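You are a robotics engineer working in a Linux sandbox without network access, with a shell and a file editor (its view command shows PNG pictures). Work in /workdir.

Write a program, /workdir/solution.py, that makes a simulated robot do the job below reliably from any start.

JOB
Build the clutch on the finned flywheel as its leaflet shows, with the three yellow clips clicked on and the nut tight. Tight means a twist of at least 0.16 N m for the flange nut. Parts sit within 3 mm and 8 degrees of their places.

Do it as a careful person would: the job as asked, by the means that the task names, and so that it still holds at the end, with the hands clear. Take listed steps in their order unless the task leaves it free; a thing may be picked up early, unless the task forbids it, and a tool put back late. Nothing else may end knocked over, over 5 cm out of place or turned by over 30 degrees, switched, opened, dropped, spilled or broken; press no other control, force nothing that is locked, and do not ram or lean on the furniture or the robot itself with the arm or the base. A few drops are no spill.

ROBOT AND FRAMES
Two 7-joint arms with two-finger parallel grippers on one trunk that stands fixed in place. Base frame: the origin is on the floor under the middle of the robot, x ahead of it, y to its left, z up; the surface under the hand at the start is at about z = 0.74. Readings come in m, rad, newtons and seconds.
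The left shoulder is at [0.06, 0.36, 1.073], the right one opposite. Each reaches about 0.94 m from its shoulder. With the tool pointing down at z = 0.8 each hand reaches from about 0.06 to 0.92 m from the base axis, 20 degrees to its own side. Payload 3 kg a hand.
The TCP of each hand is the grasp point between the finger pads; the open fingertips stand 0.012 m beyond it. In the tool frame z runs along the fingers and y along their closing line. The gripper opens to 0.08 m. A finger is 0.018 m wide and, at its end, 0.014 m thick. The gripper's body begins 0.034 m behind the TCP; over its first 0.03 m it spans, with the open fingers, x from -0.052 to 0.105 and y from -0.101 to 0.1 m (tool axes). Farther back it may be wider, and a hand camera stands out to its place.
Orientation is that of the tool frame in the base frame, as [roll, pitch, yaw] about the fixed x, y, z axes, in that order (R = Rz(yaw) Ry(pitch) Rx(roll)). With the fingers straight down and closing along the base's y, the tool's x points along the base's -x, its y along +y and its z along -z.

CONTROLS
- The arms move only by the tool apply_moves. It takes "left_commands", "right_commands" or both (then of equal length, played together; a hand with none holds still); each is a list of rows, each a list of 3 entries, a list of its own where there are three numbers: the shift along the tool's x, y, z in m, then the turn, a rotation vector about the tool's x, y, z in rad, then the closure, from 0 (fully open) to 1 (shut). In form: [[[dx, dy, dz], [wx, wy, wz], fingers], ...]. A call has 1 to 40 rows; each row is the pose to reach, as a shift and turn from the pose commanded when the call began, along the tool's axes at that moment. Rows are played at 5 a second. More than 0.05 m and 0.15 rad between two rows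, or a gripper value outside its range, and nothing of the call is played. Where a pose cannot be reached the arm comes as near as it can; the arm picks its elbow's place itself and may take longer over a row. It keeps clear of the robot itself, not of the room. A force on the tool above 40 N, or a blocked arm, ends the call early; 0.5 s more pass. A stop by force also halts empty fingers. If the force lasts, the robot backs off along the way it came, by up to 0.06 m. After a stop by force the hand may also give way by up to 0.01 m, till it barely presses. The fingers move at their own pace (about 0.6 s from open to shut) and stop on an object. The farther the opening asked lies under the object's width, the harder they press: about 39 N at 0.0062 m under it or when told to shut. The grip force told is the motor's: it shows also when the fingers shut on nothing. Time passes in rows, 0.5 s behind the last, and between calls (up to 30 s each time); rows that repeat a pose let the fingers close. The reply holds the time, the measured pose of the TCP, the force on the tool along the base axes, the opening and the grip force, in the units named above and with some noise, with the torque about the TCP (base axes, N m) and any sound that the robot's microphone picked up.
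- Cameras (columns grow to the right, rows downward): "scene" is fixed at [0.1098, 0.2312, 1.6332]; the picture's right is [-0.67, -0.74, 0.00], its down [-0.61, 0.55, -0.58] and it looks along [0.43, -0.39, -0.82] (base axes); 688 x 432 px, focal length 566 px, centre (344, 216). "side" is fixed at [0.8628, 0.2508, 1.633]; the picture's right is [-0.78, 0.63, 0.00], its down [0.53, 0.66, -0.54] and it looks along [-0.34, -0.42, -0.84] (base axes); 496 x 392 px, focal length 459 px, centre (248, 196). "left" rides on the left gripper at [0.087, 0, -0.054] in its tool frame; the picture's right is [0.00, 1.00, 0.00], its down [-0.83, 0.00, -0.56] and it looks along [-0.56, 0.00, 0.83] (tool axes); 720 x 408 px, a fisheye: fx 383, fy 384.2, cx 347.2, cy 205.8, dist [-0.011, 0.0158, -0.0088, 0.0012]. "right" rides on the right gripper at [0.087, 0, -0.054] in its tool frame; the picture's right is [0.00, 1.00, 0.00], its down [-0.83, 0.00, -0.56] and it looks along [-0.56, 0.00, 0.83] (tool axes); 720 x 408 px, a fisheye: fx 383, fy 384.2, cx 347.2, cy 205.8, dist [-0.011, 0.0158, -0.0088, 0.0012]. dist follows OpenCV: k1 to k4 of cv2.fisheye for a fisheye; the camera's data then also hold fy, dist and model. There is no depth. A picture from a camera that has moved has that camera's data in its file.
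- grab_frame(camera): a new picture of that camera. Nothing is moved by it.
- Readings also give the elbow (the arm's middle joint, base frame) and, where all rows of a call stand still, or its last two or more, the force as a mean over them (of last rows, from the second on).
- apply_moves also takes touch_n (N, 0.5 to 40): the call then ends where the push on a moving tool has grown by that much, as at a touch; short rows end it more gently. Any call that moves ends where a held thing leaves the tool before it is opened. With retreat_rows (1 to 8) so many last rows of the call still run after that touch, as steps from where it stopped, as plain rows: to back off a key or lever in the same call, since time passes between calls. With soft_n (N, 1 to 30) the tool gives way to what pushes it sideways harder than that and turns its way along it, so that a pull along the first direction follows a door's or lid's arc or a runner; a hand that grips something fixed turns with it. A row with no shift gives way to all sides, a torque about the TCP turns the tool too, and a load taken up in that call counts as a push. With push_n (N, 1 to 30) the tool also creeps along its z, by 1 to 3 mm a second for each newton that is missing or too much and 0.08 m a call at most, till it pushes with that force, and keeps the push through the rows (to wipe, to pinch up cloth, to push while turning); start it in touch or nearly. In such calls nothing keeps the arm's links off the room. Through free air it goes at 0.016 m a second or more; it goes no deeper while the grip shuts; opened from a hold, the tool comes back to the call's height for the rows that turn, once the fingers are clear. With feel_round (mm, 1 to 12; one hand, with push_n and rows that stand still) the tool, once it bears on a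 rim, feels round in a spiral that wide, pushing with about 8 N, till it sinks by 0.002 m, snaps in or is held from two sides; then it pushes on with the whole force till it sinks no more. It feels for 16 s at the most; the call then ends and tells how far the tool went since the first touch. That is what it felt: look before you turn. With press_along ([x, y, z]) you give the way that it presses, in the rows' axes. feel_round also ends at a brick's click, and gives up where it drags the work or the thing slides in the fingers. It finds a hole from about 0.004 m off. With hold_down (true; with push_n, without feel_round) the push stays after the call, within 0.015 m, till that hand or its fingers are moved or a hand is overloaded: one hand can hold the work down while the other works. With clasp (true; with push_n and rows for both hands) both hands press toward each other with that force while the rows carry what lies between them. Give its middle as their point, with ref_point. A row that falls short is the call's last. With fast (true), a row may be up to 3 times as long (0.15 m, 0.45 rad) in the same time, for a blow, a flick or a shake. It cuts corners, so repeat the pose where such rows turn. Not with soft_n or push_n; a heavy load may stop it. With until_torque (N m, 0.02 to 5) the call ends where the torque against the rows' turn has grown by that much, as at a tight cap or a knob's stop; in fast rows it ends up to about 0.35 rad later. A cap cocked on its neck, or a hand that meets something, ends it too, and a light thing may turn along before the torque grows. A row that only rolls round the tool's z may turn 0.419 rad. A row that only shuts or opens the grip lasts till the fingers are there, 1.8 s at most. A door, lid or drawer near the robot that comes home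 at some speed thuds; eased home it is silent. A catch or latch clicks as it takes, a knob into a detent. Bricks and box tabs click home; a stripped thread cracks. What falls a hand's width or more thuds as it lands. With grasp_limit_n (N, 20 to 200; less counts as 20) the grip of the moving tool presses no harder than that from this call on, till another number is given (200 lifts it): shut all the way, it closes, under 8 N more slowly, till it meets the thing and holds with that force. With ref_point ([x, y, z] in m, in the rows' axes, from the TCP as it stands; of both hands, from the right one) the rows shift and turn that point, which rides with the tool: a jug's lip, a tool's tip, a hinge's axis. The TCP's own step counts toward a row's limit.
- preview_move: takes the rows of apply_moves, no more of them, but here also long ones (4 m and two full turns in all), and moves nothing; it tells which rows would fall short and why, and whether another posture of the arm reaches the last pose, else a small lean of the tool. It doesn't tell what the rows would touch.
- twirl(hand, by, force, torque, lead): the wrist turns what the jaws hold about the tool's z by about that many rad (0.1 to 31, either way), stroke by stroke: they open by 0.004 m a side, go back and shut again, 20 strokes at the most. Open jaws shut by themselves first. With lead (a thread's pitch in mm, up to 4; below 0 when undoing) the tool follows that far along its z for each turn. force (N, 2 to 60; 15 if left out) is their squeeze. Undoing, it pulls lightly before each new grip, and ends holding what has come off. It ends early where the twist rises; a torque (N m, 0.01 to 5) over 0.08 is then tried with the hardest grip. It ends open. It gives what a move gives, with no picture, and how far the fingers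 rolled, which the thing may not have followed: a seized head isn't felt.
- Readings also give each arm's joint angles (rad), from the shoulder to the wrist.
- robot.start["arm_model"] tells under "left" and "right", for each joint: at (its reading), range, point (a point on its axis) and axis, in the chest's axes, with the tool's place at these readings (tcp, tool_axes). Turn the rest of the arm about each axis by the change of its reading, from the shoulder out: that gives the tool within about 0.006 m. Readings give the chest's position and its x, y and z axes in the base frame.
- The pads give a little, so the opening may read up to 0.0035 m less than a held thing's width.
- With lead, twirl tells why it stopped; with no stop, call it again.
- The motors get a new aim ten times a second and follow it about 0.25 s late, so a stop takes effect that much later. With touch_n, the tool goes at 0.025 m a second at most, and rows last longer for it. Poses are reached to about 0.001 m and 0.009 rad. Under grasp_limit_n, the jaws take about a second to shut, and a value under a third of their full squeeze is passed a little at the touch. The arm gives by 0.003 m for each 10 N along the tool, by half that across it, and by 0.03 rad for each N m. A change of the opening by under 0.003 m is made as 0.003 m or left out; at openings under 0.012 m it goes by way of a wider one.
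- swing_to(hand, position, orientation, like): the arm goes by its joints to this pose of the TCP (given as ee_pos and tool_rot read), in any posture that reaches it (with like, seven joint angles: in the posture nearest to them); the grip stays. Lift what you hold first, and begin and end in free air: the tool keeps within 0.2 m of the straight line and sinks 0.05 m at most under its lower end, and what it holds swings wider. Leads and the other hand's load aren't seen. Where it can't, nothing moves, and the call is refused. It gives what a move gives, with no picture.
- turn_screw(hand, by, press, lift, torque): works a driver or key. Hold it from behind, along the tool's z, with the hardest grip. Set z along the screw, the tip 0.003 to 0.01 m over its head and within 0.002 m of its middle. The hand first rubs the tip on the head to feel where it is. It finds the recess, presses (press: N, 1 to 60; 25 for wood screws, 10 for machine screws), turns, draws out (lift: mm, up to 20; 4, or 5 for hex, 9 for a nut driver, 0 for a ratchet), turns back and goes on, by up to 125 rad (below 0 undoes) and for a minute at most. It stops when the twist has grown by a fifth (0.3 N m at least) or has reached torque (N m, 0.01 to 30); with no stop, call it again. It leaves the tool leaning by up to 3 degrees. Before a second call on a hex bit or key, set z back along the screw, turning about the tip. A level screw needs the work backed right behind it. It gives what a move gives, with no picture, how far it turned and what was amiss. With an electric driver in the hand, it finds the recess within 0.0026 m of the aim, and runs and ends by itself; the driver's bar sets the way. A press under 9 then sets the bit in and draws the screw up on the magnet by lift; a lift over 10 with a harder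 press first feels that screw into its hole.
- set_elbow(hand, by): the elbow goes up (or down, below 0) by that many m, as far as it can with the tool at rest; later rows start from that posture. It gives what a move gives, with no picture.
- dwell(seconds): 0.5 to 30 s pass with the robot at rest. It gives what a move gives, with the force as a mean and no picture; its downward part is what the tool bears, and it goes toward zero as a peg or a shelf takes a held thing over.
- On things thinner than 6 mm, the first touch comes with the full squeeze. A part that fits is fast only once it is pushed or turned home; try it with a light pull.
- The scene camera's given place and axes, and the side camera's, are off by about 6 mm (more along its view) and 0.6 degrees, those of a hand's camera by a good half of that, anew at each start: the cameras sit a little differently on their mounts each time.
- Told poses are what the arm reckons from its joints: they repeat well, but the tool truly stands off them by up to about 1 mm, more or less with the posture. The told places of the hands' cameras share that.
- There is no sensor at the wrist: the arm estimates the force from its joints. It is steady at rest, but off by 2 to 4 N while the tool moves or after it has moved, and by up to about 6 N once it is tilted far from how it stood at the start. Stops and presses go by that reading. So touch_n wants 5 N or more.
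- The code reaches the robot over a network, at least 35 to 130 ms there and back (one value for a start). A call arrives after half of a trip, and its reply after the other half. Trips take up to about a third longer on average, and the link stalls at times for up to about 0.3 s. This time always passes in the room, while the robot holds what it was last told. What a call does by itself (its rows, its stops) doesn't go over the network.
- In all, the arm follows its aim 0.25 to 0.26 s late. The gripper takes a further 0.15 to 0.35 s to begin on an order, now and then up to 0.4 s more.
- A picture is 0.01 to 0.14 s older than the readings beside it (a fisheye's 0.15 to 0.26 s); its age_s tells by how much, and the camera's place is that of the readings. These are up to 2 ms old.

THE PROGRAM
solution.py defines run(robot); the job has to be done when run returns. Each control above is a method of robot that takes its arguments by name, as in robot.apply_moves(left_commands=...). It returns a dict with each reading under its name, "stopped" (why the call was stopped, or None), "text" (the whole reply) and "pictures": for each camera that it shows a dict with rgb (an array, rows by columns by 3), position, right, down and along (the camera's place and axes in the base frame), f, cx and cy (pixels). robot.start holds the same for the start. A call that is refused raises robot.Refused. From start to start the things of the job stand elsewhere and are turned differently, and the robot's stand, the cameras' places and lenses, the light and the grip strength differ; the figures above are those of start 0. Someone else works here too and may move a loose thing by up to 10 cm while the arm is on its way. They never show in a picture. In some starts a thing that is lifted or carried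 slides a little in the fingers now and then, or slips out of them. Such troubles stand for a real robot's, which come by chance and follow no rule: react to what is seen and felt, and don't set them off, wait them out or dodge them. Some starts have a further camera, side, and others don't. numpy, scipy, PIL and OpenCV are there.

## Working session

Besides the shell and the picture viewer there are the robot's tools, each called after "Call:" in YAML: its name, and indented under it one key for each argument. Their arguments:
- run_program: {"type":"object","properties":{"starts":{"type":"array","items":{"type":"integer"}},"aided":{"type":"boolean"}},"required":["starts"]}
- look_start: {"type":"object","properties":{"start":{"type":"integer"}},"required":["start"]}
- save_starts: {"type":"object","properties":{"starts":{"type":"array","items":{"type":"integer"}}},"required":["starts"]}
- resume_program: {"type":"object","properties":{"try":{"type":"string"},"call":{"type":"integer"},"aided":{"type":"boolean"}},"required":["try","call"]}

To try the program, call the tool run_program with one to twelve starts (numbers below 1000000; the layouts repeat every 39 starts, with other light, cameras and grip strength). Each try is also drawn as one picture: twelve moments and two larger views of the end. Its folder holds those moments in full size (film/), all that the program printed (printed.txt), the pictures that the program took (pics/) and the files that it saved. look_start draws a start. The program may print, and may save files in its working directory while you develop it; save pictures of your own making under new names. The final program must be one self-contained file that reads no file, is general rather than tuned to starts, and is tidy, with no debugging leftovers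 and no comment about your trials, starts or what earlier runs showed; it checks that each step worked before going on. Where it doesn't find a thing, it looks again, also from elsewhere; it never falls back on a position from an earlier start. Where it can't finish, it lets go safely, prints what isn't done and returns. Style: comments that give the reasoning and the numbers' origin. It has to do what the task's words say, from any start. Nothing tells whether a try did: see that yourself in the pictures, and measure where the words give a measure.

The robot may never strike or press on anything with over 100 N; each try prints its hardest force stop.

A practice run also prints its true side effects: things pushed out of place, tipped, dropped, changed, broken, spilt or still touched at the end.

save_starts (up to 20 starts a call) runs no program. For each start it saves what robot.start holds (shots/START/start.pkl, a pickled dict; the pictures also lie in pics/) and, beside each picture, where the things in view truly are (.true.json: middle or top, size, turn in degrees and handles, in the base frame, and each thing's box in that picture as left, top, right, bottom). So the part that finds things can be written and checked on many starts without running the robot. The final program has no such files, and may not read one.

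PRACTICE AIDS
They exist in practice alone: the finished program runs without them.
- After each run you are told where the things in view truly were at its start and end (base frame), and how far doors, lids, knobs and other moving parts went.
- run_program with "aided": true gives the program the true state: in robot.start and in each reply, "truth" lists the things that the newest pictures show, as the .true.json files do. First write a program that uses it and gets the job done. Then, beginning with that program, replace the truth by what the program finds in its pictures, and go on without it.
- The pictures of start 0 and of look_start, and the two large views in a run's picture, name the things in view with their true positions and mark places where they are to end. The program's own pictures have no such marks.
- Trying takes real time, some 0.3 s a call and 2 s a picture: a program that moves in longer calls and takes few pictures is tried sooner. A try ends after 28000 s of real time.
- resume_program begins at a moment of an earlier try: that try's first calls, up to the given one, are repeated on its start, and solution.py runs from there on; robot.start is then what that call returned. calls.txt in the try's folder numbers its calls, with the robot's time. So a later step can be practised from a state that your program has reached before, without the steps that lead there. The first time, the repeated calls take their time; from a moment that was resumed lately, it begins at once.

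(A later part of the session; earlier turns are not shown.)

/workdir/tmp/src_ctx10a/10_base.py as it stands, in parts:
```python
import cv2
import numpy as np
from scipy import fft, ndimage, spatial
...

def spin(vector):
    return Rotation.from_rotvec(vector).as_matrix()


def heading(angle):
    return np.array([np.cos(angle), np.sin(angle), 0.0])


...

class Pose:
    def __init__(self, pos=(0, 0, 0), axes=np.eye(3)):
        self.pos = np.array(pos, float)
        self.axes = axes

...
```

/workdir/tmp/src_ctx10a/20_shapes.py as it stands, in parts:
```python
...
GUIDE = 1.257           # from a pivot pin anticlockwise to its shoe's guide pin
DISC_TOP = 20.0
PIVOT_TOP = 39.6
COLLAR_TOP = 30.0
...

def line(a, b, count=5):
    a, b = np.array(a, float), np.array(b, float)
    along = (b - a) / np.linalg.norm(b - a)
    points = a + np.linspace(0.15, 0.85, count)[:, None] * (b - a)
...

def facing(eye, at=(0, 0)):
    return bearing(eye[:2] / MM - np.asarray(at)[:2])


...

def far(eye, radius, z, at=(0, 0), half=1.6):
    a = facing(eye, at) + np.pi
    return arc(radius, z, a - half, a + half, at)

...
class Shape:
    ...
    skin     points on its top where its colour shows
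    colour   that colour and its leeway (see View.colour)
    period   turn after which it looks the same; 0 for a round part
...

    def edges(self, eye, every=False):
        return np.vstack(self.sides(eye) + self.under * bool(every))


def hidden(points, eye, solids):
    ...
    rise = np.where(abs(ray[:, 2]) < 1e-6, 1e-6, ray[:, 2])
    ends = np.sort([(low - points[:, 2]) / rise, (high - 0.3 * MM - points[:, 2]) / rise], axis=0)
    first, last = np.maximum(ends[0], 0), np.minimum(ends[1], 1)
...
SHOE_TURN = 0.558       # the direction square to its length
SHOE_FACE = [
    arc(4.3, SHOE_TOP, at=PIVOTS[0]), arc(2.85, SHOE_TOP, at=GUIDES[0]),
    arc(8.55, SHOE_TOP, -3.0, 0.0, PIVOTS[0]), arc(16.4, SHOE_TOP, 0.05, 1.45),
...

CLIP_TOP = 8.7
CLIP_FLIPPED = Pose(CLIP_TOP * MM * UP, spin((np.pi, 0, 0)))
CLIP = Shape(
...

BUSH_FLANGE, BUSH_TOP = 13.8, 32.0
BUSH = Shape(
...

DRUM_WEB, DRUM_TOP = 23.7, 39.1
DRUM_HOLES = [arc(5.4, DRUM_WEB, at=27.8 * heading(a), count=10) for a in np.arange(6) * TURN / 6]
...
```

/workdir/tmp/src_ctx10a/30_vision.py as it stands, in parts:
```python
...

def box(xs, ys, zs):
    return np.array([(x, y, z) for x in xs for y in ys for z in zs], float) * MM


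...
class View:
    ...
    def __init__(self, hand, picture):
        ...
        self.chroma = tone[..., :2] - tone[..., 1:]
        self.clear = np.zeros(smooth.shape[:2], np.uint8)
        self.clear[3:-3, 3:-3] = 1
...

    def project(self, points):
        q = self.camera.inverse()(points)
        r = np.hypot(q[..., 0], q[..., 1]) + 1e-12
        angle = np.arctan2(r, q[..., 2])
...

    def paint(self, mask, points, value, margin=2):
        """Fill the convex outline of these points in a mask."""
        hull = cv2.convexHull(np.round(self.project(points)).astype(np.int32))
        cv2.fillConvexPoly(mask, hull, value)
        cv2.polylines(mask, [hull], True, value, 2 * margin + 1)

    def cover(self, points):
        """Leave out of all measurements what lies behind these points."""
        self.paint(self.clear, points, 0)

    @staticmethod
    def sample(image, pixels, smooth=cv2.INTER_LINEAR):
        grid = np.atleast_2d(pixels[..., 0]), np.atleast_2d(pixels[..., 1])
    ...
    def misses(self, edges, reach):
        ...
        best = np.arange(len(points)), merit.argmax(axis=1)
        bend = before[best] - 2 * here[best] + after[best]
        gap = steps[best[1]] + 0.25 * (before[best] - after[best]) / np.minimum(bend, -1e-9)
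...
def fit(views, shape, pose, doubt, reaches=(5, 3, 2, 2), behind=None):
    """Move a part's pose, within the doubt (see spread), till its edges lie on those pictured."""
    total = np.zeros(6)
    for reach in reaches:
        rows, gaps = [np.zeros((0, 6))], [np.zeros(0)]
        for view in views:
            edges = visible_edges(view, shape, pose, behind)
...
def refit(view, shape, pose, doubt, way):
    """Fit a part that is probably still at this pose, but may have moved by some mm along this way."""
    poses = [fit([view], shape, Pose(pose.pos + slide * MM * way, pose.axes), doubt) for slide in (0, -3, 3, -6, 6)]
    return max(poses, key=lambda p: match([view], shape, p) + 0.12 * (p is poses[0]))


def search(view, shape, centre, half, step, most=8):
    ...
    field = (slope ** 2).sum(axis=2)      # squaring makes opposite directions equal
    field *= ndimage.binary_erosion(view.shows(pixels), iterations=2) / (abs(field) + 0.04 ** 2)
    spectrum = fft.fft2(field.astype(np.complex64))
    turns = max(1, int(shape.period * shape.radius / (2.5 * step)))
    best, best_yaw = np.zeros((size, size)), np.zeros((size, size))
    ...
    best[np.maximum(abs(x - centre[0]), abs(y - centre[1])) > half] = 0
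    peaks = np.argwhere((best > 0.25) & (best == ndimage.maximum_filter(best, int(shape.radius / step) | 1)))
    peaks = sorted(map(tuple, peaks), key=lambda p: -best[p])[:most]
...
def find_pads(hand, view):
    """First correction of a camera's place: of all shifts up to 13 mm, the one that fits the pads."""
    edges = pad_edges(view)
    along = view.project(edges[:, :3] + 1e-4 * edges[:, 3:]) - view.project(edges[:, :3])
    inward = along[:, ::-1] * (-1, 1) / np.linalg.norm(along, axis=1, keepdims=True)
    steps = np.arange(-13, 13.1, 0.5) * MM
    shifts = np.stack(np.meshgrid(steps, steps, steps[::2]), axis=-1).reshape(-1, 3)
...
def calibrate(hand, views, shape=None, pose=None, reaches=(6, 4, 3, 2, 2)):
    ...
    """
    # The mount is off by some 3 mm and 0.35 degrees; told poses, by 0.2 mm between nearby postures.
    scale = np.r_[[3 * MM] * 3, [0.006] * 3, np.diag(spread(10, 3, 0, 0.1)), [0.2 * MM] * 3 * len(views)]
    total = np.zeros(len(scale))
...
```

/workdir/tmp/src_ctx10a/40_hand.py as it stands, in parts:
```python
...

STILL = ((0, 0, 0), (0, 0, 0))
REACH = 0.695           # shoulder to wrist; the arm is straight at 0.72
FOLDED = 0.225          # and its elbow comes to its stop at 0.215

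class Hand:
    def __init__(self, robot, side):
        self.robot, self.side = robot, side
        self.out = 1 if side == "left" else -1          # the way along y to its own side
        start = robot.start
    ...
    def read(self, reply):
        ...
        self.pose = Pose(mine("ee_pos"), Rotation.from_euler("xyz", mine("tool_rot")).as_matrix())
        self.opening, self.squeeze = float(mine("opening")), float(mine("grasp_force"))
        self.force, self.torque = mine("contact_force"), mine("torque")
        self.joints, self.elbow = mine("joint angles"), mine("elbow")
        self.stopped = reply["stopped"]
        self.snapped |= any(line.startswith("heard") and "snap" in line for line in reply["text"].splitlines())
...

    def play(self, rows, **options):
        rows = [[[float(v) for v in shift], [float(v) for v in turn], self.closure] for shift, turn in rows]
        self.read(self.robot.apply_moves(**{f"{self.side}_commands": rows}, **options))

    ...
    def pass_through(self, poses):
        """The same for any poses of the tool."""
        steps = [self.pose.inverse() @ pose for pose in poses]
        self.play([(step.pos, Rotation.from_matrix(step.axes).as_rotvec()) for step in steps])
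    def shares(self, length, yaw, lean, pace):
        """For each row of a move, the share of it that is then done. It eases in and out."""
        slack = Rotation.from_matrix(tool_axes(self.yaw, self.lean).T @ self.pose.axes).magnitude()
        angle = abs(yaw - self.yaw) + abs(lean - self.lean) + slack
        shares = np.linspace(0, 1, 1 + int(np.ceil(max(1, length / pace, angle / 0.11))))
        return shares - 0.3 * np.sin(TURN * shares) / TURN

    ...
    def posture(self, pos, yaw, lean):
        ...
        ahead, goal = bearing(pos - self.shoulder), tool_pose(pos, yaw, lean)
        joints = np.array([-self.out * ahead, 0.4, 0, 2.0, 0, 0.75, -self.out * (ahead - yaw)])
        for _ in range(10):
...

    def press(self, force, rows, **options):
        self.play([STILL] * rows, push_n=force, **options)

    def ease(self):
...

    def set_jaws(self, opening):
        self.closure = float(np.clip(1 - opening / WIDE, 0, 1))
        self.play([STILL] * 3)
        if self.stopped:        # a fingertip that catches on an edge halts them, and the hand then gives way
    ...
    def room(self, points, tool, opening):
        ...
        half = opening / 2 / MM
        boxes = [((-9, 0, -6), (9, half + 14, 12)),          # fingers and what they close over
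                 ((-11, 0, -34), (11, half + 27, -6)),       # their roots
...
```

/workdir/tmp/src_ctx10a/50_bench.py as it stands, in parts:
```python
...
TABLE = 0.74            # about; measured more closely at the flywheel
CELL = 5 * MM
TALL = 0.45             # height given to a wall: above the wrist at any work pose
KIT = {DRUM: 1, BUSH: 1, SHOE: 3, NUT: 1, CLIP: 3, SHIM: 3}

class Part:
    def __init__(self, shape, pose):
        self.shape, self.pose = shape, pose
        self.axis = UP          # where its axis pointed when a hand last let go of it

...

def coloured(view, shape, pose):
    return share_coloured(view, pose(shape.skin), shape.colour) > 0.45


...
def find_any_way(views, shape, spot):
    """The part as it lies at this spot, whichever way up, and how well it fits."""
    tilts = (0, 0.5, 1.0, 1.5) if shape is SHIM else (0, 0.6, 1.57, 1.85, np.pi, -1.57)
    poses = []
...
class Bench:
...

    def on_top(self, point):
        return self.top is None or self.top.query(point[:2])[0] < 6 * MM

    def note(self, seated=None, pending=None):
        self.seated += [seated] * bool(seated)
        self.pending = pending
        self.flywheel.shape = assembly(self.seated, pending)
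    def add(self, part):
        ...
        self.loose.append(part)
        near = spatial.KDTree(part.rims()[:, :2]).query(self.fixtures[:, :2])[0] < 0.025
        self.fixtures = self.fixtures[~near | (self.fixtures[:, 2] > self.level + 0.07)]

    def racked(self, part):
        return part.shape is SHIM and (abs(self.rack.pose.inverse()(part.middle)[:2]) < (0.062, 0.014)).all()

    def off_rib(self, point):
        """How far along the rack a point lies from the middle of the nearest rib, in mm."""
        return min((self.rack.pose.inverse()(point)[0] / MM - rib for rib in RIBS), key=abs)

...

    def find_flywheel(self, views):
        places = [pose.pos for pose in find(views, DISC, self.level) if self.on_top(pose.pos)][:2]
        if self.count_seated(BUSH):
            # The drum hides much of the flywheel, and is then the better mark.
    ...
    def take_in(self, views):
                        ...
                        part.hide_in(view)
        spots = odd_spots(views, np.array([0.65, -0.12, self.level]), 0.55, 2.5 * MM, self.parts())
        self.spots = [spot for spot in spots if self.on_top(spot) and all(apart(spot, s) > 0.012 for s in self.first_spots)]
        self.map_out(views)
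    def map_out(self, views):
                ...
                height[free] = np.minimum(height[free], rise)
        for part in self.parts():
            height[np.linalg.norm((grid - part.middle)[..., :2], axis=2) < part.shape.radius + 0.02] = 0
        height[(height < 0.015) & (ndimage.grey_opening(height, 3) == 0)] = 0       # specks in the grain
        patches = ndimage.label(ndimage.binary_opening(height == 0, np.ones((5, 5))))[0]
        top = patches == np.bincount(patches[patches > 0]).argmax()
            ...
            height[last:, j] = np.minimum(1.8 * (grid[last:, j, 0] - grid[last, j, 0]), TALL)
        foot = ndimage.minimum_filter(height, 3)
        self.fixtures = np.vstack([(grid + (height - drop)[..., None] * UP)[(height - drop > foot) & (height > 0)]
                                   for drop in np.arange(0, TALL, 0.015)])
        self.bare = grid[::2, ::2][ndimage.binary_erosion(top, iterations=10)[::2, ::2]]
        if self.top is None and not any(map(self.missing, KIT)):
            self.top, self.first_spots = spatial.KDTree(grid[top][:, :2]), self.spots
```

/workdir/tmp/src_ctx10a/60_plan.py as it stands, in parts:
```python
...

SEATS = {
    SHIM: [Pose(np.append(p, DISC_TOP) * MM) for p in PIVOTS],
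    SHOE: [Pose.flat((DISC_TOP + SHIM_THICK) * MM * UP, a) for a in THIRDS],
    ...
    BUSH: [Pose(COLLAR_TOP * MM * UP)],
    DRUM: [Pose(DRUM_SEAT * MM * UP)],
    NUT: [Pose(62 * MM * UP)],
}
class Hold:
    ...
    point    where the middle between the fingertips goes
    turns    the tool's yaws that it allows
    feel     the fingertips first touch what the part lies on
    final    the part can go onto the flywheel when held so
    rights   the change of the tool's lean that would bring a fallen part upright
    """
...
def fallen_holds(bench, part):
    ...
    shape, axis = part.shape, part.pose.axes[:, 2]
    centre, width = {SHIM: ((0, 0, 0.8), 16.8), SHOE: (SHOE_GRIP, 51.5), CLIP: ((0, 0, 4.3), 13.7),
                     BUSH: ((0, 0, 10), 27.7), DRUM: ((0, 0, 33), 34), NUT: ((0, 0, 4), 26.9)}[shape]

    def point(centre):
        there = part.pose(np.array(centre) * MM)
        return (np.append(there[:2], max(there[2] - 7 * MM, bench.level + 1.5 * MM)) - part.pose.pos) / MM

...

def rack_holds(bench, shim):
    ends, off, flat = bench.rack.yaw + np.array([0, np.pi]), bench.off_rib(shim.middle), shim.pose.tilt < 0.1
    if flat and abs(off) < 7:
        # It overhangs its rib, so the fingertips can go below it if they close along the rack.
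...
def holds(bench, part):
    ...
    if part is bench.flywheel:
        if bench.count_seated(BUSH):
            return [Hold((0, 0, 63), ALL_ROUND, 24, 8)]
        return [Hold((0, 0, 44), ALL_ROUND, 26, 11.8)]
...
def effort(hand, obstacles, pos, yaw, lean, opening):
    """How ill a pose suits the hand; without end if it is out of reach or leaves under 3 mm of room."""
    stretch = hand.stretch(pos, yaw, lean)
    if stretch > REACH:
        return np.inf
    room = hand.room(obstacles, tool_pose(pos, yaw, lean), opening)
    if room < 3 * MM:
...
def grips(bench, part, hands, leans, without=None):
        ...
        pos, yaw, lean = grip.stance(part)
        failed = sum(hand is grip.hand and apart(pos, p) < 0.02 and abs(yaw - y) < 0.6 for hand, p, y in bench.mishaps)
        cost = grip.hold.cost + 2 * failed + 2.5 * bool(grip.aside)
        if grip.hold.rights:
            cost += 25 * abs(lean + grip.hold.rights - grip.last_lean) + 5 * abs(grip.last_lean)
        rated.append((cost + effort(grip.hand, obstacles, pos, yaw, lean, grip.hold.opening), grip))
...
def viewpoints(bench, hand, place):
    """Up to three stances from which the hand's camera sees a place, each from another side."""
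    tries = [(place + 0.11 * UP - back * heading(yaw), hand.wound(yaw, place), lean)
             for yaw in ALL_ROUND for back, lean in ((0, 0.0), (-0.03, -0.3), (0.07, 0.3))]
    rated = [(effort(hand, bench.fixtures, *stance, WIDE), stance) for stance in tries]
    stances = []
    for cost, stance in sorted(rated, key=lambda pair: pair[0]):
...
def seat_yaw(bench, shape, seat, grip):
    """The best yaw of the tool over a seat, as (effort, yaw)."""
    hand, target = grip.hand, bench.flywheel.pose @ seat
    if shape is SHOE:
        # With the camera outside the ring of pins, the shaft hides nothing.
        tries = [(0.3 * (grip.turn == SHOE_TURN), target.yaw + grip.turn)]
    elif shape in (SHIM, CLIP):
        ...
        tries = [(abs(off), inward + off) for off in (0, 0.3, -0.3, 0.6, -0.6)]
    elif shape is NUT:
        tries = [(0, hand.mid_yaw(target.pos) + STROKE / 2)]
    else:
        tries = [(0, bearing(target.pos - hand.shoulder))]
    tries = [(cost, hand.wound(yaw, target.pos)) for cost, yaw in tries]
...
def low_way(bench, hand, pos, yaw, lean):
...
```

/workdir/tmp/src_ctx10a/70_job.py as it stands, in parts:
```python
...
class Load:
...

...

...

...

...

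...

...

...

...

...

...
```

View /workdir/tmp/v.png

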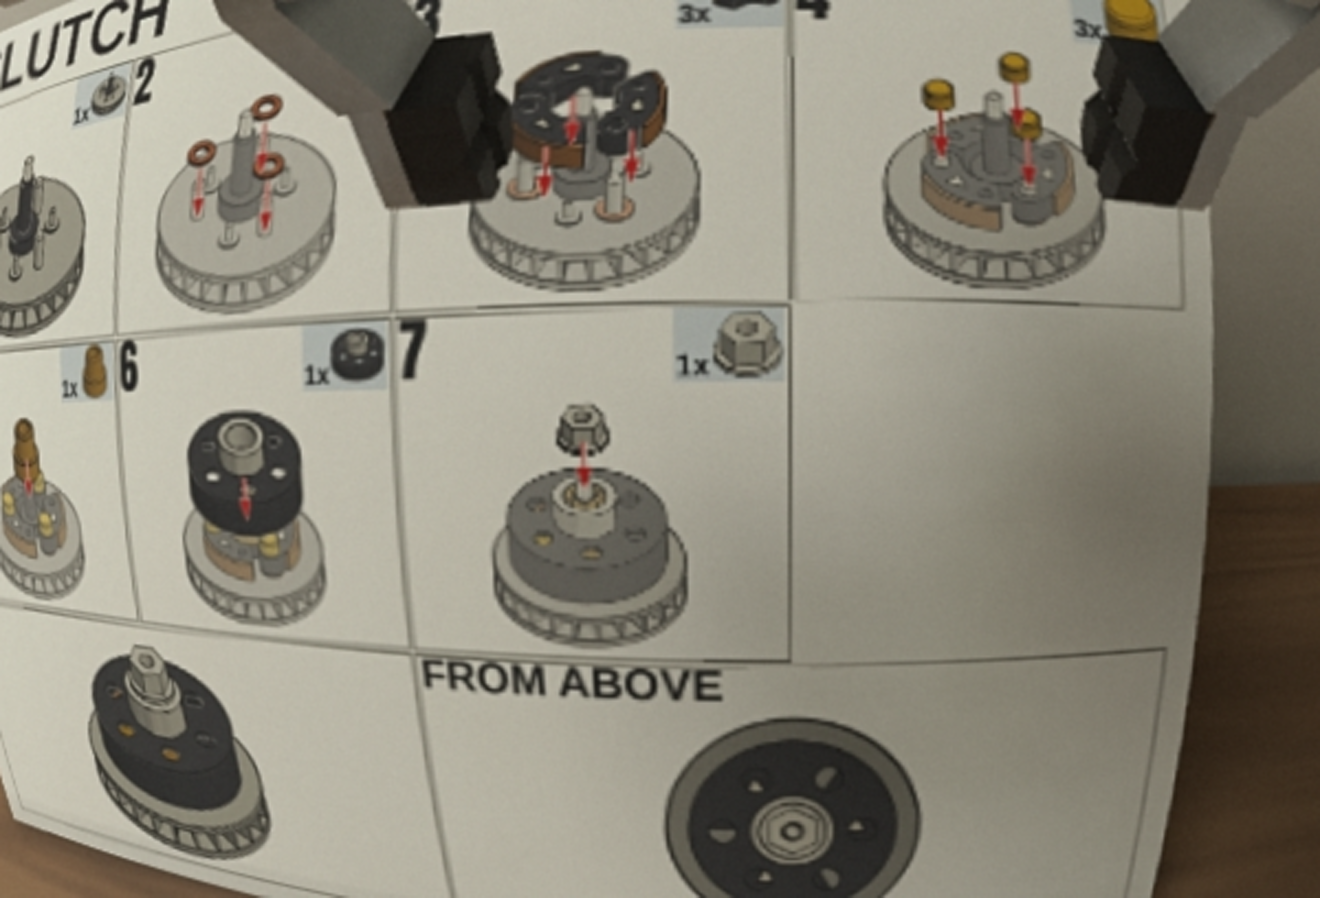

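```bash
cd /workdir; for s in 106 108 109 110 111 112; do echo $s; awk '/mount ======== drum/{p=1} /mount ======== nut/{p=0} p' runs/044_start$s/log.txt | grep 'take drum\|measure_flywheel\|look ->\|find_on_seat\|refit' | sed 's/  */ /g; s/elbow.*//' | cut -c9-90 | tr '\n' '|' | cut -c1-900; echo; done
```

```text
106
 look -> pic 102 yaw 0.10 lean 0.00 | take drum [ 773.6 -360.9 -0. ] y36.0 t0.00 right yaw 0.10 lean 0.00 feel 1| look -> pic 103 yaw 0.10 lean 0.00 | look -> pic 104 yaw 0.10 lean -0.00 | refit drum [-0.2 -0. 0.1] m0.96| look -> pic 105 yaw 0.40 lean 0.00 | refit drum [0. 0. 0.] m0.96| measure_flywheel -> [ 639.2 -114.3 -0.1] y25.0 t0.00 m0.79| look -> pic 106 yaw 0.40 lean 0.00 | refit drum [0. 0. 0.1] m0.95| measure_flywheel -> [ 639.8 -114.9 -0.4] y24.7 t0.00 m0.76| look -> pic 107 yaw 0.40 lean 0.00 | refit drum [0. 0. 0.1] m0.95| measure_flywheel -> [ 639.3 -115. -0.3] y24.7 t0.00 m0.78| look -> pic 108 yaw 0.40 lean -0.00 | measure_flywheel -> [ 640.4 -114.4 -0.3] y24.7 t0.00 m0.74| find_on_seat -> drum [ 0. -0. 0.8] y28.7 t0.00 m0.91 |

108
 look -> pic 132 yaw -1.11 lean -0.00 | take drum [ 540.8 -376.9 0.3] y26.5 t0.00 right yaw -1.37 lean 0.00 feel 1| look -> pic 133 yaw -1.37 lean 0.00 | look -> pic 134 yaw -1.38 lean -0.00 | refit drum [-0.1 0. -0. ] m0.97| look -> pic 135 yaw 0.34 lean 0.00 | refit drum [0.1 0. 0.1] m0.94| measure_flywheel -> [ 683. -137. 0.3] y71.7 t0.00 m0.96| look -> pic 136 yaw 0.34 lean 0.00 | refit drum [0.1 0. 0.1] m0.91| measure_flywheel -> [ 683.3 -136.9 0.4] y71.7 t0.00 m0.75| look -> pic 137 yaw 0.34 lean 0.00 | refit drum [0.1 0. 0.1] m0.91| measure_flywheel -> [ 683.2 -136.5 0.4] y71.4 t0.00 m0.80| look -> pic 138 yaw 0.35 lean -0.00 | measure_flywheel -> [ 684.1 -136.4 0.5] y71.3 t0.00 m0.74| find_on_seat -> drum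 [0.3 0.2 0.6] y-66.8 t0.00 m0.93 |

109
 look -> pic 93 yaw -0.06 lean -0.00 | take drum [ 502.5 -367.1 0.1] y41.3 t0.00 right yaw -0.07 lean 0.00 feel 1| look -> pic 94 yaw -0.07 lean 0.00 | look -> pic 95 yaw -0.06 lean -0.00 | refit drum [ 0. -0. 0.] m0.95| look -> pic 96 yaw 0.46 lean 0.00 | refit drum [0. 0.1 0.1] m0.94| measure_flywheel -> [ 534.9 -126.5 0.4] y38.2 t0.00 m0.82| look -> pic 97 yaw 0.46 lean 0.00 | refit drum [0. 0. 0.1] m0.94| measure_flywheel -> [ 535. -126.6 0.2] y37.7 t0.00 m0.74| look -> pic 98 yaw 0.46 lean 0.00 | refit drum [0.1 0. 0.1] m0.92| measure_flywheel -> [ 535. -126.8 0.2] y37.4 t0.00 m0.75| look -> pic 99 yaw 0.46 lean -0.00 | measure_flywheel -> [ 535.7 -126.3 0.4] y37.3 t0.00 m0.74| find_on_seat -> drum [0.3 0.4 1. ] y-25.9 t0.00 m0.93 |

110
 look -> pic 103 yaw -0.01 lean 0.00 | take drum [ 599.8 -378.4 0.1] y-0.4 t0.00 right yaw -0.01 lean 0.00 feel 1| look -> pic 104 yaw -0.01 lean 0.00 | look -> pic 105 yaw -0.00 lean -0.00 | refit drum [-0.1 -0. -0.1] m0.94| look -> pic 106 yaw 0.37 lean 0.00 | refit drum [0. 0. 0.] m0.94| measure_flywheel -> [ 662.9 -126.7 0.3] y43.9 t0.00 m0.88| look -> pic 107 yaw 0.37 lean 0.00 | refit drum [0. 0. 0.] m0.91| measure_flywheel -> [ 662.7 -127.1 0.1] y43.4 t0.00 m0.79| look -> pic 108 yaw 0.37 lean 0.00 | refit drum [0. 0.1 0. ] m0.91| measure_flywheel -> [ 663.2 -127.1 0.2] y43.6 t0.00 m0.71| look -> pic 109 yaw 0.36 lean -0.00 | measure_flywheel -> [ 663.7 -126.6 0.1] y43.6 t0.00 m0.81| find_on_seat -> drum [0.1 0. 0.5] y-22.1 t0.00 m0.92 |

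111
 look -> pic 114 yaw 0.02 lean -0.00 | take drum [ 669.6 -281.2 0.1] y46.2 t0.00 right yaw 0.02 lean 0.00 feel 1| look -> pic 115 yaw 0.02 lean 0.00 | look -> pic 116 yaw 0.02 lean -0.00 | refit drum [-0.1 -0. -0.1] m0.94| look -> pic 117 yaw 0.59 lean 0.00 | refit drum [0. 0.1 0. ] m0.96| measure_flywheel -> [445.1 -99.9 0.5] y56.0 t0.00 m0.74| look -> pic 118 yaw 0.59 lean 0.00 | refit drum [0. 0. 0.] m0.94| measure_flywheel -> [ 444.9 -100.2 -0. ] y56.5 t0.00 m0.80| look -> pic 119 yaw 0.59 lean 0.00 | refit drum [0. 0. 0.] m0.96| measure_flywheel -> [444.7 -99.9 -0. ] y56.8 t0.00 m0.80| look -> pic 120 yaw 0.59 lean 0.00 | refit drum [0. 0. 0.] m0.97| measure_flywheel -> [ 445.1 -100.2 -0. ] y56.4 t0.00 m0.81| look -> pic 121 yaw 0.59 lean 0.00 | refit drum [0. 0. 0.] m0.95| measure_flywheel -> [ 445.2 -100.3 -0.1] y56.5 t0.00 m0.76| look -> pic 122 yaw 0.60 lean -0.00 | measure_flyw

112
 look -> pic 111 yaw 0.18 lean 0.00 | take drum [ 537.2 -266.7 0.2] y25.3 t0.00 right yaw 0.18 lean 0.00 feel 1| look -> pic 112 yaw 0.18 lean 0.00 | look -> pic 113 yaw 0.18 lean -0.00 | refit drum [ 0.1 -0.1 -0. ] m0.95| look -> pic 114 yaw 0.66 lean 0.00 | refit drum [0. 0. 0.] m0.94| measure_flywheel -> [491.3 -24.6 0.2] y109.7 t0.00 m0.86| look -> pic 115 yaw 0.66 lean 0.00 | refit drum [0. 0. 0.] m0.92| measure_flywheel -> [491.3 -24.9 0.1] y109.6 t0.00 m0.85| look -> pic 116 yaw 0.67 lean 0.00 | measure_flywheel -> [491.8 -24.8 0. ] y109.6 t0.00 m0.66| find_on_seat -> drum [ 0.1 -0.2 1.3] y-56.5 t0.00 m0.90 |
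```

```bash
cd /workdir; cat > tmp/ed.py <<'E'
def edit(path, *pairs):
    s = open(path).read()
    for old, new in pairs:
        assert s.count(old) == 1, (path, s.count(old), old)
        s = s.replace(old, new)
    open(path, 'w').write(s)
E
cat > tmp/t1.py <<'E'
exec(open('tmp/ed.py').read())
edit('src/10_base.py',
('import cv2\n', '''"""Builds the clutch on the finned flywheel, in its leaflet's order: shims, shoes, clips, bush, drum, nut.

The pins leave the parts about half a millimetre of play, and the cameras' told places are several millimetres
off. So all seeing is done with the hand cameras, which are first calibrated on the finger pads and the flywheel,
and parts are measured by fitting their known edges to the pictures.

A survey from above finds the kit and maps whatever else stands about. One hand then builds; parts that it cannot
take upright are first brought nearer, or rolled upright, by either hand. Each part is measured on the table, in
the fingers and over its pin, and is looked for on its seat before the next is taken. A step that fails raises
Trouble: the hands let go, the table is surveyed anew, and the job goes on from what is seated.
"""
import cv2
'''),
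('def spin(vector):\n', 'def spin(vector):\n    """The matrix of a rotation vector."""\n'),
('def heading(angle):\n', 'def heading(angle):\n    """The level unit vector at this angle from the x axis; bearing is its inverse."""\n'),
('class Pose:\n', 'class Pose:\n    """A frame\'s place and axes. Called on points, it takes them from that frame into the outer one."""\n\n'),
)
edit('src/20_shapes.py',
('DISC_TOP = 20.0\n', 'DISC_TOP = 20.0         # this and the following: heights above the flywheel\'s underside\n'),
('def line(a, b, count=5):\n', 'def line(a, b, count=5):\n    """The same for a straight edge. Its ends are left out, as other edges meet it there."""\n'),
('def facing(eye, at=(0, 0)):\n', 'def facing(eye, at=(0, 0)):\n    """The bearing of the eye (in m) from a point (in mm)."""\n'),
('def far(eye, radius, z, at=(0, 0), half=1.6):\n', 'def far(eye, radius, z, at=(0, 0), half=1.6):\n    """The stretch that is turned away. Rims are chamfered, so it is often another circle that shows there."""\n'),
('colour   that colour and its leeway (see View.colour)', 'colour   that colour and its leeway (see View.colour)'),
('    def edges(self, eye, every=False):\n', '    def edges(self, eye, every=False):\n        """The edges for an eye at this place in the part\'s frame; with every, those underneath too."""\n'),
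('''    ends = np.sort([(low''', '''    # The stretch of each ray that lies between a cylinder's ends, and how near it comes to the axis there.
    ends = np.sort([(low'''),
('''SHOE_FACE = [
''', '''# Its two holes, the boss round the pivot, the inner curve, the outer one with its lining, the blunt end, the white arrow.
SHOE_FACE = [
'''),
('''CLIP_TOP = 8.7
''', '''# A clip is a cap that is open at its lower end.
CLIP_TOP = 8.7
'''),
('''BUSH_FLANGE, BUSH_TOP =''', '''# The bush stands on its wider end.
BUSH_FLANGE, BUSH_TOP ='''),
('''DRUM_WEB, DRUM_TOP =''', '''# The drum stands on its open side; its web has six holes round the hub.
DRUM_WEB, DRUM_TOP ='''),
)
edit('src/30_vision.py',
('def box(xs, ys, zs):\n', 'def box(xs, ys, zs):\n    """The corners, in m, of a box that is given in mm."""\n'),
('''        self.clear = np.zeros(smooth''', '''        # Pixels that may be measured: all but the border and the fingers, whose pads and roots are boxes in mm.
        self.clear = np.zeros(smooth'''),
('''    def project(self, points):
''', '''    def project(self, points):
        """Pixels of points in the base frame, by OpenCV's fisheye model."""
'''),
('''    def paint(self, mask, points, value, margin=2):
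        """Fill the convex outline of these points in a mask."""
        hull = cv2.convexHull(np.round(self.project(points)).astype(np.int32))
        cv2.fillConvexPoly(mask, hull, value)
        cv2.polylines(mask, [hull], True, value, 2 * margin + 1)

    def cover(self, points):
        """Leave out of all measurements what lies behind these points."""
        self.paint(self.clear, points, 0)
''', '''    def cover(self, points):
        """Leave out of all measurements what lies behind these points, with 2 pixels for the blur."""
        hull = cv2.convexHull(np.round(self.project(points)).astype(np.int32))
        cv2.fillConvexPoly(self.clear, hull, 0)
        cv2.polylines(self.clear, [hull], True, 0, 5)
'''),
('''        bend = before[best]''', '''        # A parabola through the peak places it to a fraction of a pixel.
        bend = before[best]'''),
('''    """Move a part's pose, within the doubt (see spread), till its edges lie on those pictured."""
''', '''    """Move a part's pose, within the doubt (see spread), till its edges lie on those pictured.

    reaches says for each round how many pixels away an edge is still looked for.
    """
'''),
('''    """Fit a part that is probably still at this pose, but may have moved by some mm along this way."""
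''', '''    """Fit a part that is probably still at this pose, but may have moved by some mm along this way.

    Another place has to match clearly better, since one edge of a part may pass for the next.
    """
'''),
('''    field *= ndimage''', '''    # Any edge well above the grain, 0.04, counts alike.
    field *= ndimage'''),
('''    turns = max(1, int(''', '''    # From one turn to the next, the part's rim moves by 2.5 steps, which the blur bridges.
    turns = max(1, int('''),
('''    peaks = np.argwhere(''', '''    # The score is about the share of the outline that shows; a quarter makes a place worth a fit.
    peaks = np.argwhere('''),
('''    """First correction of a camera's place: of all shifts up to 13 mm, the one that fits the pads."""
''', '''    """First correction of a camera's place: of all shifts up to 13 mm, the one that fits the pads.

    That is four times its usual error. A shift scores by how much darker it is just inside the edges than outside.
    """
'''),
('''    # The mount is off by some 3 mm and 0.35 degrees; told poses, by 0.2 mm between nearby postures.
''', '''    # The unknowns are the mount, the part's pose and a shift for each picture. The mount is off by some 3 mm
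    # and 0.35 degrees; told poses, by 0.2 mm between nearby postures.
'''),
)
edit('src/40_hand.py',
('STILL = ((0, 0, 0), (0, 0, 0))\n', 'STILL = ((0, 0, 0), (0, 0, 0))      # a row with no shift and no turn\n'),
('class Hand:\n', 'class Hand:\n    """One arm with its gripper and camera. Its yaw is counted on past a full turn, as the last joint is."""\n\n'),
('''        self.opening, self.squeeze = float(mine("opening")), float(mine("grasp_force"))
        self.force, self.torque = mine("contact_force"), mine("torque")
        self.joints, self.elbow = mine("joint angles"), mine("elbow")
''', '''        self.opening, self.joints = float(mine("opening")), mine("joint angles")
        self.force, self.torque = mine("contact_force"), mine("torque")
'''),
('''    def play(self, rows, **options):
''', '''    def play(self, rows, **options):
        """Play rows of (shift, turn) with the jaws as they were last told."""
'''),
('''        """The same for any poses of the tool."""
''', '''        """The same for any poses of the tool, which has to end in the attitude in which it began."""
'''),
('''        """For each row of a move, the share of it that is then done. It eases in and out."""
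''', '''        """For each row of a move, the share of it that is then done.

        It eases in and out, with rows up to 1.3 times the mean; so 0.11 rad keeps under the limit of 0.15.
        """
'''),
('''        joints = np.array([-self.out * ahead,''', '''        # The first guess points the arm at the place, with the elbow bent as for the middle of the table.
        joints = np.array([-self.out * ahead,'''),
('''    def press(self, force, rows, **options):
        self.play([STILL] * rows, push_n=force, **options)
''', '''    def press(self, force, rows):
        """Push along the fingers with this force, for so many rows of 0.2 s."""
        self.play([STILL] * rows, push_n=force)
'''),
('''    def set_jaws(self, opening):
''', '''    def set_jaws(self, opening):
        """Three rows and the rest behind them cover the gripper's delay and its 0.6 s of travel."""
'''),
('''        boxes = [((-9, 0, -6)''', '''        # One half of the gripper as boxes in the tool frame, in mm; then the flange behind it and the wrist.
        boxes = [((-9, 0, -6)'''),
)
edit('src/50_bench.py',
('CELL = 5 * MM\n', 'CELL = 5 * MM           # of the map of heights\n'),
('class Part:\n', 'class Part:\n    """A shape and where it was last measured to be."""\n\n'),
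('def coloured(view, shape, pose):\n', 'def coloured(view, shape, pose):\n    """Whether the part\'s top shows its colour; glare or a neighbour may take half of it."""\n'),
('''    tilts = (0, 0.5, 1.0, 1.5) if''', '''    # Upright, leaning on something, on either side (a flange tips it to 1.85 rad) or on its head.
    tilts = (0, 0.5, 1.0, 1.5) if'''),
('''    def on_top(self, point):
''', '''    def on_top(self, point):
        """Whether a point lies on the table top, as that was mapped with the kit complete."""
'''),
('''    def note(self, seated=None, pending=None):
''', '''    def note(self, seated=None, pending=None):
        """Keep the flywheel's shape up to date with what is on it."""
'''),
('''        near = spatial.KDTree(part.rims()[:, :2]).query(self.fixtures[:, :2])[0] < 0.025
        self.fixtures = self.fixtures[~near | (self.fixtures[:, 2] > self.level + 0.07)]
''', '''        # The map blurs a part by some 20 mm. What is far higher than any part stays, as it must be a wall.
        close = spatial.KDTree(part.rims()[:, :2]).query(self.fixtures[:, :2])[0] < 0.025
        self.fixtures = self.fixtures[~close | (self.fixtures[:, 2] > self.level + 0.07)]
'''),
('''    def racked(self, part):
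        return part.shape is SHIM and (abs(self.rack.pose.inverse()(part.middle)[:2]) < (0.062, 0.014)).all()
''', '''    def racked(self, part):
        """Whether it is a shim that lies within the rack's outline."""
        if part.shape is not SHIM or not self.rack:
            return False
        return (abs(self.rack.pose.inverse()(part.middle)[:2]) < (0.062, 0.014)).all()
'''),
('''    def find_flywheel(self, views):
''', '''    def find_flywheel(self, views):
        """Its rim gives its place, and its pins or the parts on them its turn."""
'''),
('''        spots = odd_spots(views, np.array([0.65, -0.12, self.level]), 0.55, 2.5 * MM, self.parts())
''', '''        spots = odd_spots(views, np.array([0.65, -0.12, self.level]), 0.55, 2.5 * MM, self.parts())     # all that is pictured
'''),
('''        for part in self.parts():
            height[np''', '''        for part in self.parts():       # these are known more closely by their shapes
            height[np'''),
('''        patches = ndimage.label(ndimage.binary_opening(''', '''        # The table top is the largest level patch. Where it ends to either side, a wall is assumed.
        patches = ndimage.label(ndimage.binary_opening('''),
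('''        foot = ndimage.minimum_filter(height, 3)
''', '''        # Only the tops and the steep faces are kept, as points 15 mm apart. Places to put things keep 50 mm from them.
        foot = ndimage.minimum_filter(height, 3)
'''),
('''        if self.top is None and not any(map''', '''        if self.top is None and not any(map'''),
)
edit('src/60_plan.py',
('''SEATS = {
''', '''# The places on the flywheel, in the leaflet's order. A clip that has clicked covers the top 5.8 mm of its pivot.
# The leaflet's view from above shows the drum's holes 30 degrees from the pivots. The nut bears on the bush.
SEATS = {
'''),
('DRUM: [Pose(DRUM_SEAT * MM * UP)],', 'DRUM: [Pose.flat(DRUM_SEAT * MM * UP, TURN / 12)],'),
('NUT: [Pose(62 * MM * UP)],', 'NUT: [Pose((COLLAR_TOP + BUSH_TOP) * MM * UP)],'),
('''    turns    the tool's yaws that it allows
''', '''    turns    the tool's yaws that it allows
    opening  of the jaws on their way down
    width    of the part between them
'''),
('''    rights   the change''', '''    cost     what counts against it, on the scale of effort
    rights   the change'''),
('''    centre, width = {SHIM: ((0, 0, 0.8)''', '''    # Each part's centre of mass, about, and its greatest width there.
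    centre, width = {SHIM: ((0, 0, 0.8)'''),
('''    def point(centre):
''', '''    def point(centre):
        """The fingertips go 7 mm below it, so that it lies well between the pads, but stay off the table."""
'''),
('def rack_holds(bench, shim):\n', 'def rack_holds(bench, shim):\n    """A shim that leans on a rib cannot go straight onto its pin; it is first laid flat on the table."""\n'),
('''        if bench.count_seated(BUSH):
            return [Hold((0, 0, 63)''', '''        # It is held by its shaft, or by the stud once the bush covers that.
        if bench.count_seated(BUSH):
            return [Hold((0, 0, 63)'''),
('''    """How ill a pose suits the hand; without end if it is out of reach or leaves under 3 mm of room."""
''', '''    """How ill a pose suits the hand; without end if it is out of reach or leaves under 3 mm of room.

    Hardly any room counts 3, the steepest usual lean 2.4 and a stretched arm 0.75. The wrist's turn only breaks ties.
    """
'''),
('''        failed = sum(hand is grip.hand''', '''        # A grip like one that has failed is tried again only if the others are much worse.
        failed = sum(hand is grip.hand'''),
('''        if grip.hold.rights:
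            cost +=''', '''        if grip.hold.rights:        # above all it should roll the part as far as is wanted
            cost +='''),
('''    """Up to three stances from which the hand's camera sees a place, each from another side."""
''', '''    """Up to three stances from which the hand's camera sees a place, each from another side.

    Each lean has its own distance, which keeps the place near the middle of the picture.
    """
'''),
('''    hand, target = grip.hand, bench.flywheel.pose @ seat
    if shape is SHOE:
''', '''    hand, target = grip.hand, bench.flywheel.pose @ seat
    ahead = bearing(target.pos - hand.shoulder)
    if shape is SHOE:
'''),
('''    elif shape is NUT:
        tries = [(0, hand.mid_yaw(target.pos) + STROKE / 2)]
    else:
        tries = [(0, bearing(target.pos - hand.shoulder))]
''', '''    elif shape is DRUM:
        tries = [(0, ahead + wrap(target.yaw + grip.turn - ahead, DRUM.period))]
    elif shape is NUT:
        tries = [(0, hand.mid_yaw(target.pos) + STROKE / 2)]        # wound back for its first stroke
    else:
        tries = [(0, ahead)]
'''),
('''    obstacles = bench.obstacles(load.part)
    enough =''', '''    obstacles = bench.obstacles(load.part)
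    # The hand keeps 8 mm of room, or what it has at the ends of the way. Above 0.2 m a swing does as well.
    enough ='''),
('''        near = np.linalg.norm((obstacles - point - axes @ load.held(shape.middle))[:, :2], axis=1) < shape.radius + 0.015
        point[2] = obstacles[near, 2]''', '''        below = np.linalg.norm((obstacles - point - axes @ load.held(shape.middle))[:, :2], axis=1) < shape.radius + 0.015
        point[2] = obstacles[below, 2]'''),
('''    """Whether the hand can stand upright over any pin, turned any way, with the flywheel at this place."""
    pos = place + 0.042 * UP
''', '''    """Whether the hand can stand upright over any pin, turned any way, with the flywheel at this place."""
    pos = place + 0.042 * UP        # the TCP is lowest when it seats a shoe
'''),
('''    # A fallen part may have to be rolled once more, with the camera down beside it.
''', '''    # Room for the open fingers, or for the camera beside a fallen part that may have to be rolled once more.
    # The flywheel is held from above.
'''),
)
E
python3 tmp/t1.py; grep -n 'paint\|\.elbow\|squeeze\|press(' src/*.py dev/trace.py dev/replay.py dev/offline.py | cut -c1-150
```

```text
src/40_hand.py:158:    def press(self, force, rows):
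src/70_job.py:617:                hand.press(force, 14)
src/70_job.py:625:        hand.press(20, 10)
src/70_job.py:634:        hand.press(28, 16)
src/70_job.py:703:        hand.press(28 if shape in (CLIP, DRUM) else 15, 14)
dev/trace.py:55:    return 'pic %d yaw %.2f lean %.2f elbow %s' % (_S['pic'], h.yaw, h.lean, h.elbow.round(2))
```

```bash
cd /workdir; cat > tmp/t2.py <<'E'
exec(open('tmp/ed.py').read())
edit('src/60_plan.py',
("    # Each part's centre of mass, about, and its greatest width there.\n", "    # Where each part is taken, and its width there.\n"))
edit('src/40_hand.py',
('"""Three rows and the rest behind them cover the gripper\'s delay and its 0.6 s of travel."""', '"""The first row lasts till the fingers are there; two more let the grip settle."""'))
edit('dev/trace.py', ("'pic %d yaw %.2f lean %.2f elbow %s' % (_S['pic'], h.yaw, h.lean, h.elbow.round(2))", "'pic %d yaw %.2f lean %.2f' % (_S['pic'], h.yaw, h.lean)"))
edit('src/70_job.py',
('''    """A part in the fingers; held is its pose in the tool frame."""''', '''    """A part in the fingers. held is its pose in the tool frame as last seen, as_taken the same when it was gripped."""'''),
('''        self.last_held = np.array([0.6, 0.0, TABLE])      # where a hand last had a part
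''', '''        self.last_held = self.hands[0].pos      # where a hand last had a part: a fallen one is sought there first
'''),
('''    def go(self, hand, pos, yaw=None, lean=None, **options):
''', '''    def go(self, hand, pos, yaw=None, lean=None, **options):
        """A straight move that has to arrive."""
'''),
('''    def check(self, hand, pos):
''', '''    def check(self, hand, pos):
        """Poses are reached to about 1 mm, and 20 N would push the hand 6 mm off."""
'''),
('''    def check_load(self, hand):
''', '''    def check_load(self, hand):
        """Jaws that have closed by more than their pads can give have lost their load."""
'''),
('''        Where turning on the way would be tight, the hand turns upright on the spot.
''', '''        Where turning on the way would be tight, the hand turns upright on the spot: at either end
        of the way, or at a hub in front of its shoulder, well off the wall.
'''),
('''        def room(tool):
''', '''        def room(tool):
            """To the sides, and to what lies on the table, which the free height clears by some 20 mm."""
'''),
('''    def park(self, hand):
''', '''    def park(self, hand):
        """High up in front of its own shoulder, a hand is out of the other's way and of its pictures."""
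'''),
('''    def use(self, hand):
''', '''    def use(self, hand):
        """Only one hand is over the table at a time."""
'''),
('''        To look again, rows are added in between and farther out, as far as the last survey showed room for them.
''', '''        The rows cover what the hands can reach, with each place in several pictures. To look again,
        rows are added in between and farther out, as far as the last survey showed room for them.
'''),
('''            if hand.wood is None:
''', '''            if hand.wood is None:       # most of what these pictures show is the table
'''),
('''            hand = min(self.hands, key=lambda h: apart(h.shoulder, centre) - 0.1 * (h.side == "right"))
''', '''            # The right hand has just ended the survey, so it is preferred.
            hand = min(self.hands, key=lambda h: apart(h.shoulder, centre) - 0.1 * (h.side == "right"))
'''),
('''            for shim in [shim for shim in shims if apart(shim.middle, centre) < 0.075]:
''', '''            for shim in [shim for shim in shims if apart(shim.middle, centre) < 0.075]:     # a whole rack from its middle
'''),
('''    def locate_flywheel(self, view):
''', '''    def locate_flywheel(self, view):
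        """Measure it anew, wherever within 15 mm it stands and however it is turned."""
'''),
('''    def find_again(self, part):
''', '''    def find_again(self, part):
        """A part that is not seen upright where it was may have fallen over there."""
'''),
('''        """Study the places where something unknown lies, for as long as a part is missing."""
''', '''        """Study up to six places where something unknown lies, for as long as a part is missing."""
'''),
('''        if hold.feel:
            self.go(''', '''        # A touch counts from 5 N, above the estimate's own error of 4 N; where none is expected, from 8 N.
        if hold.feel:
            self.go('''),
('''        for place in free_places(self.bench, part, near)[:1500:3]:
''', '''        for place in free_places(self.bench, part, near)[:1500:3]:      # neighbouring places are much alike
'''),
('''    def release(self, hand, opening):
''', '''    def release(self, hand, opening):
        """Open the jaws and draw them back along the fingers."""
'''),
('''class Job(Handler):
''', '''class Job(Handler):
    """Puts the parts onto the flywheel. The worker is the hand that does so."""

'''),
('''        views = []
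        for i, turn in enumerate(''', '''        # A first picture from higher up finds the flywheel. Three more, from all round, calibrate the camera.
        views = []
        for i, turn in enumerate('''),
('''        for examined in (False, True):
''', '''        for examined in (False, True):      # the closer look may change the choice
'''),
('''        if self.moves % 12 == 0:
''', '''        if self.moves % 12 == 0:        # even a part on its head and out of reach takes only half as many
'''),
('''    def put_on(self, part, seat):
''', '''    def put_on(self, part, seat):
        """Each kind of part has its own way in, which returns False where the part lands on the pin's tip instead."""
'''),
('''    def measure_flywheel(self, view):
''', '''    def measure_flywheel(self, view):
        """It stands loose, and each part that goes on may shift it by a millimetre or two."""
'''),
('''        if shape is SHOE:
            yaw += wrap(target.yaw''', '''        if shape is SHOE:       # it turns a little as the jaws close, and has to meet two pins
            yaw += wrap(target.yaw'''),
('''            low = hand.pos[2] < above[2] + 6 * MM
''', '''            # Only a picture from just above the pin counts. 0.012 rad is 0.35 mm at a shoe's guide pin.
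            low = hand.pos[2] < above[2] + 6 * MM
'''),
('''        hand = self.worker
        if self.lower(goal, 0.003, 10) > 26 * MM:
''', '''        hand = self.worker
        # It stands on the shaft's shoulder 30 mm above its seat. Once past that, it may be a push fit.
        if self.lower(goal, 0.003, 10) > 26 * MM:
'''),
('''        for attempt in range(4):
            yaw = hand.mid_yaw''', '''        for attempt in range(4):        # each further look is from another side
            yaw = hand.mid_yaw'''),
('''            # A shim that hangs on its pin is taken down by the shoe.
''', '''            # A shim that hangs on its pin is taken down by the shoe. The others get half of the 8 degrees allowed,
            # and 2 mm of the 3, as a height is measured to a millimetre.
'''),
('''        idle = []
        for _ in range(18):
''', '''        idle = []
        for _ in range(18):         # its 7.5 mm take 9 strokes
'''),
('''            if nut.pos[2] - seat.pos[2] > 2.5 * MM:
''', '''            if nut.pos[2] - seat.pos[2] > 2.5 * MM:     # a stroke is 0.83 mm, so this one cannot bring it home
'''),
('''        return twist > TIGHT + 0.08
''', '''        return twist > TIGHT + 0.08     # with that error to spare
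'''),
)
E
python3 tmp/t2.py; dev/build.sh; awk 'length > 120 {print FILENAME": "FNR": "length}' src/*.py | wc -l; awk 'length > 124 {print FILENAME": "FNR": "length}' src/*.py; python3 - <<'E'
import ast,re
s=open('/workdir/solution.py').read(); t=ast.parse(s)
names=set()
for n in ast.walk(t):
    if isinstance(n,(ast.FunctionDef,ast.ClassDef)): names.add(n.name)
    if isinstance(n,ast.Attribute) and isinstance(n.ctx,ast.Store): names.add(n.attr)
for n in t.body:
    if isinstance(n,ast.Assign):
        for x in ast.walk(n):
            if isinstance(x,ast.Name) and isinstance(x.ctx,ast.Store): names.add(x.id)
loads=set()
for n in ast.walk(t):
    if isinstance(n,ast.Name) and isinstance(n.ctx,ast.Load): loads.add(n.id)
    if isinstance(n,ast.Attribute) and isinstance(n.ctx,ast.Load): loads.add(n.attr)
print('unused',sorted(names-loads))
# unused locals / args
for f in ast.walk(t):
    if isinstance(f,ast.FunctionDef):
        st={x.id for x in ast.walk(f) if isinstance(x,ast.Name) and isinstance(x.ctx,ast.Store)}|{a.arg for a in f.args.args}
        ld={x.id for x in ast.walk(f) if isinstance(x,ast.Name) and isinstance(x.ctx,ast.Load)}
        u=st-ld-{'_','self'}
        if u: print(f.name,u)
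print([f.name for f in ast.walk(t) if isinstance(f,ast.FunctionDef) and not ast.get_docstring(f) and f.name!='__init__'])
E
```

```text
17
src/50_bench.py: 235: 126
src/70_job.py: 105: 126
src/70_job.py: 145: 132
src/70_job.py: 201: 125
src/70_job.py: 270: 125
src/70_job.py: 537: 126
unused ['__call__', '__matmul__', 'run']
['bearing', 'wrap', 'polygon', 'moved', 'disc_sides', 'flywheel_sides', 'camera_pose', 'run', 'flat', '__call__', '__matmul__', 'inverse', 'yaw', 'tilt', 'sides', 'camera', 'sample', 'shows', 'wooden', 'read', 'pos', 'middle', 'yaw', 'fallen', 'rims', 'hide_in', 'parts', 'obstacles', 'count_seated', 'missing', 'rise', 'drop_shim', 'lower_shoe', 'click_clip', 'lower_bush', 'lower_drum', 'start_nut', 'outward', 'nearest', 'least_room', 'path', 'rate']
```

```bash
cd /workdir; awk 'length > 120 {print FILENAME":"FNR":"$0}' src/*.py
```

```text
src/20_shapes.py:162:# Its two holes, the boss round the pivot, the inner curve, the outer one with its lining, the blunt end, the white arrow.
src/30_vision.py:168:    """Edges found less edges missed. Of two attitudes with the same outline, it favours the one that explains the holes."""
src/50_bench.py:235:        spots = odd_spots(views, np.array([0.65, -0.12, self.level]), 0.55, 2.5 * MM, self.parts())     # all that is pictured
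src/50_bench.py:236:        self.spots = [spot for spot in spots if self.on_top(spot) and all(apart(spot, s) > 0.012 for s in self.first_spots)]
src/60_plan.py:239:        below = np.linalg.norm((obstacles - point - axes @ load.held(shape.middle))[:, :2], axis=1) < shape.radius + 0.015
src/70_job.py:16:        points = np.vstack([Part(self.part.shape, self.held).rims(), box((-9, 9), (0,), (12,)), box((-55,), (0,), (-32,))])
src/70_job.py:105:            if np.linalg.norm(stance[0] - hand.pos) > 2 * MM or abs(stance[1] - hand.yaw) + abs(stance[2] - hand.lean) > 0.03:
src/70_job.py:145:                    if y in rows or hand.stretch(pos, 0.0) < REACH and hand.room(bench.fixtures, tool_pose(pos, 0.0), WIDE) > 0.015:
src/70_job.py:169:            for shim in [shim for shim in shims if apart(shim.middle, centre) < 0.075]:     # a whole rack from its middle
src/70_job.py:183:        pose = max((fit([view], shape, start, on_table(shape)) for start in starts), key=lambda p: match([view], shape, p))
src/70_job.py:201:        """Picture a place from three sides. Returns a part of one of these shapes that lies near it, any way up, or None."""
src/70_job.py:270:        if apart(back_to(hand.pos[2], pos, yaw, lean), hand.pos) > 0.01 or abs(yaw - hand.yaw) + abs(lean - hand.lean) > 0.1:
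src/70_job.py:537:        cost, grip, toward = min(((rate(*plan), *plan[1:]) for plan in plans), key=lambda plan: plan[0], default=[np.inf] * 3)
src/70_job.py:568:        """Carry the load to beside the flywheel, see there whether it has slid, and go straight in to above its seat."""
src/70_job.py:626:        # A fingertip that meets the next shoe stops it 5 mm short, but on both its pins. On top of the guide it is 7 mm.
src/70_job.py:729:        """A nut that is not seen square on the stud may sit cocked on its tip. If the jaws meet it there, take it off."""
src/70_job.py:768:        """Shut the jaws on the flats. On the corners, 22 mm apart, their width tells how far to turn, but not which way."""
```

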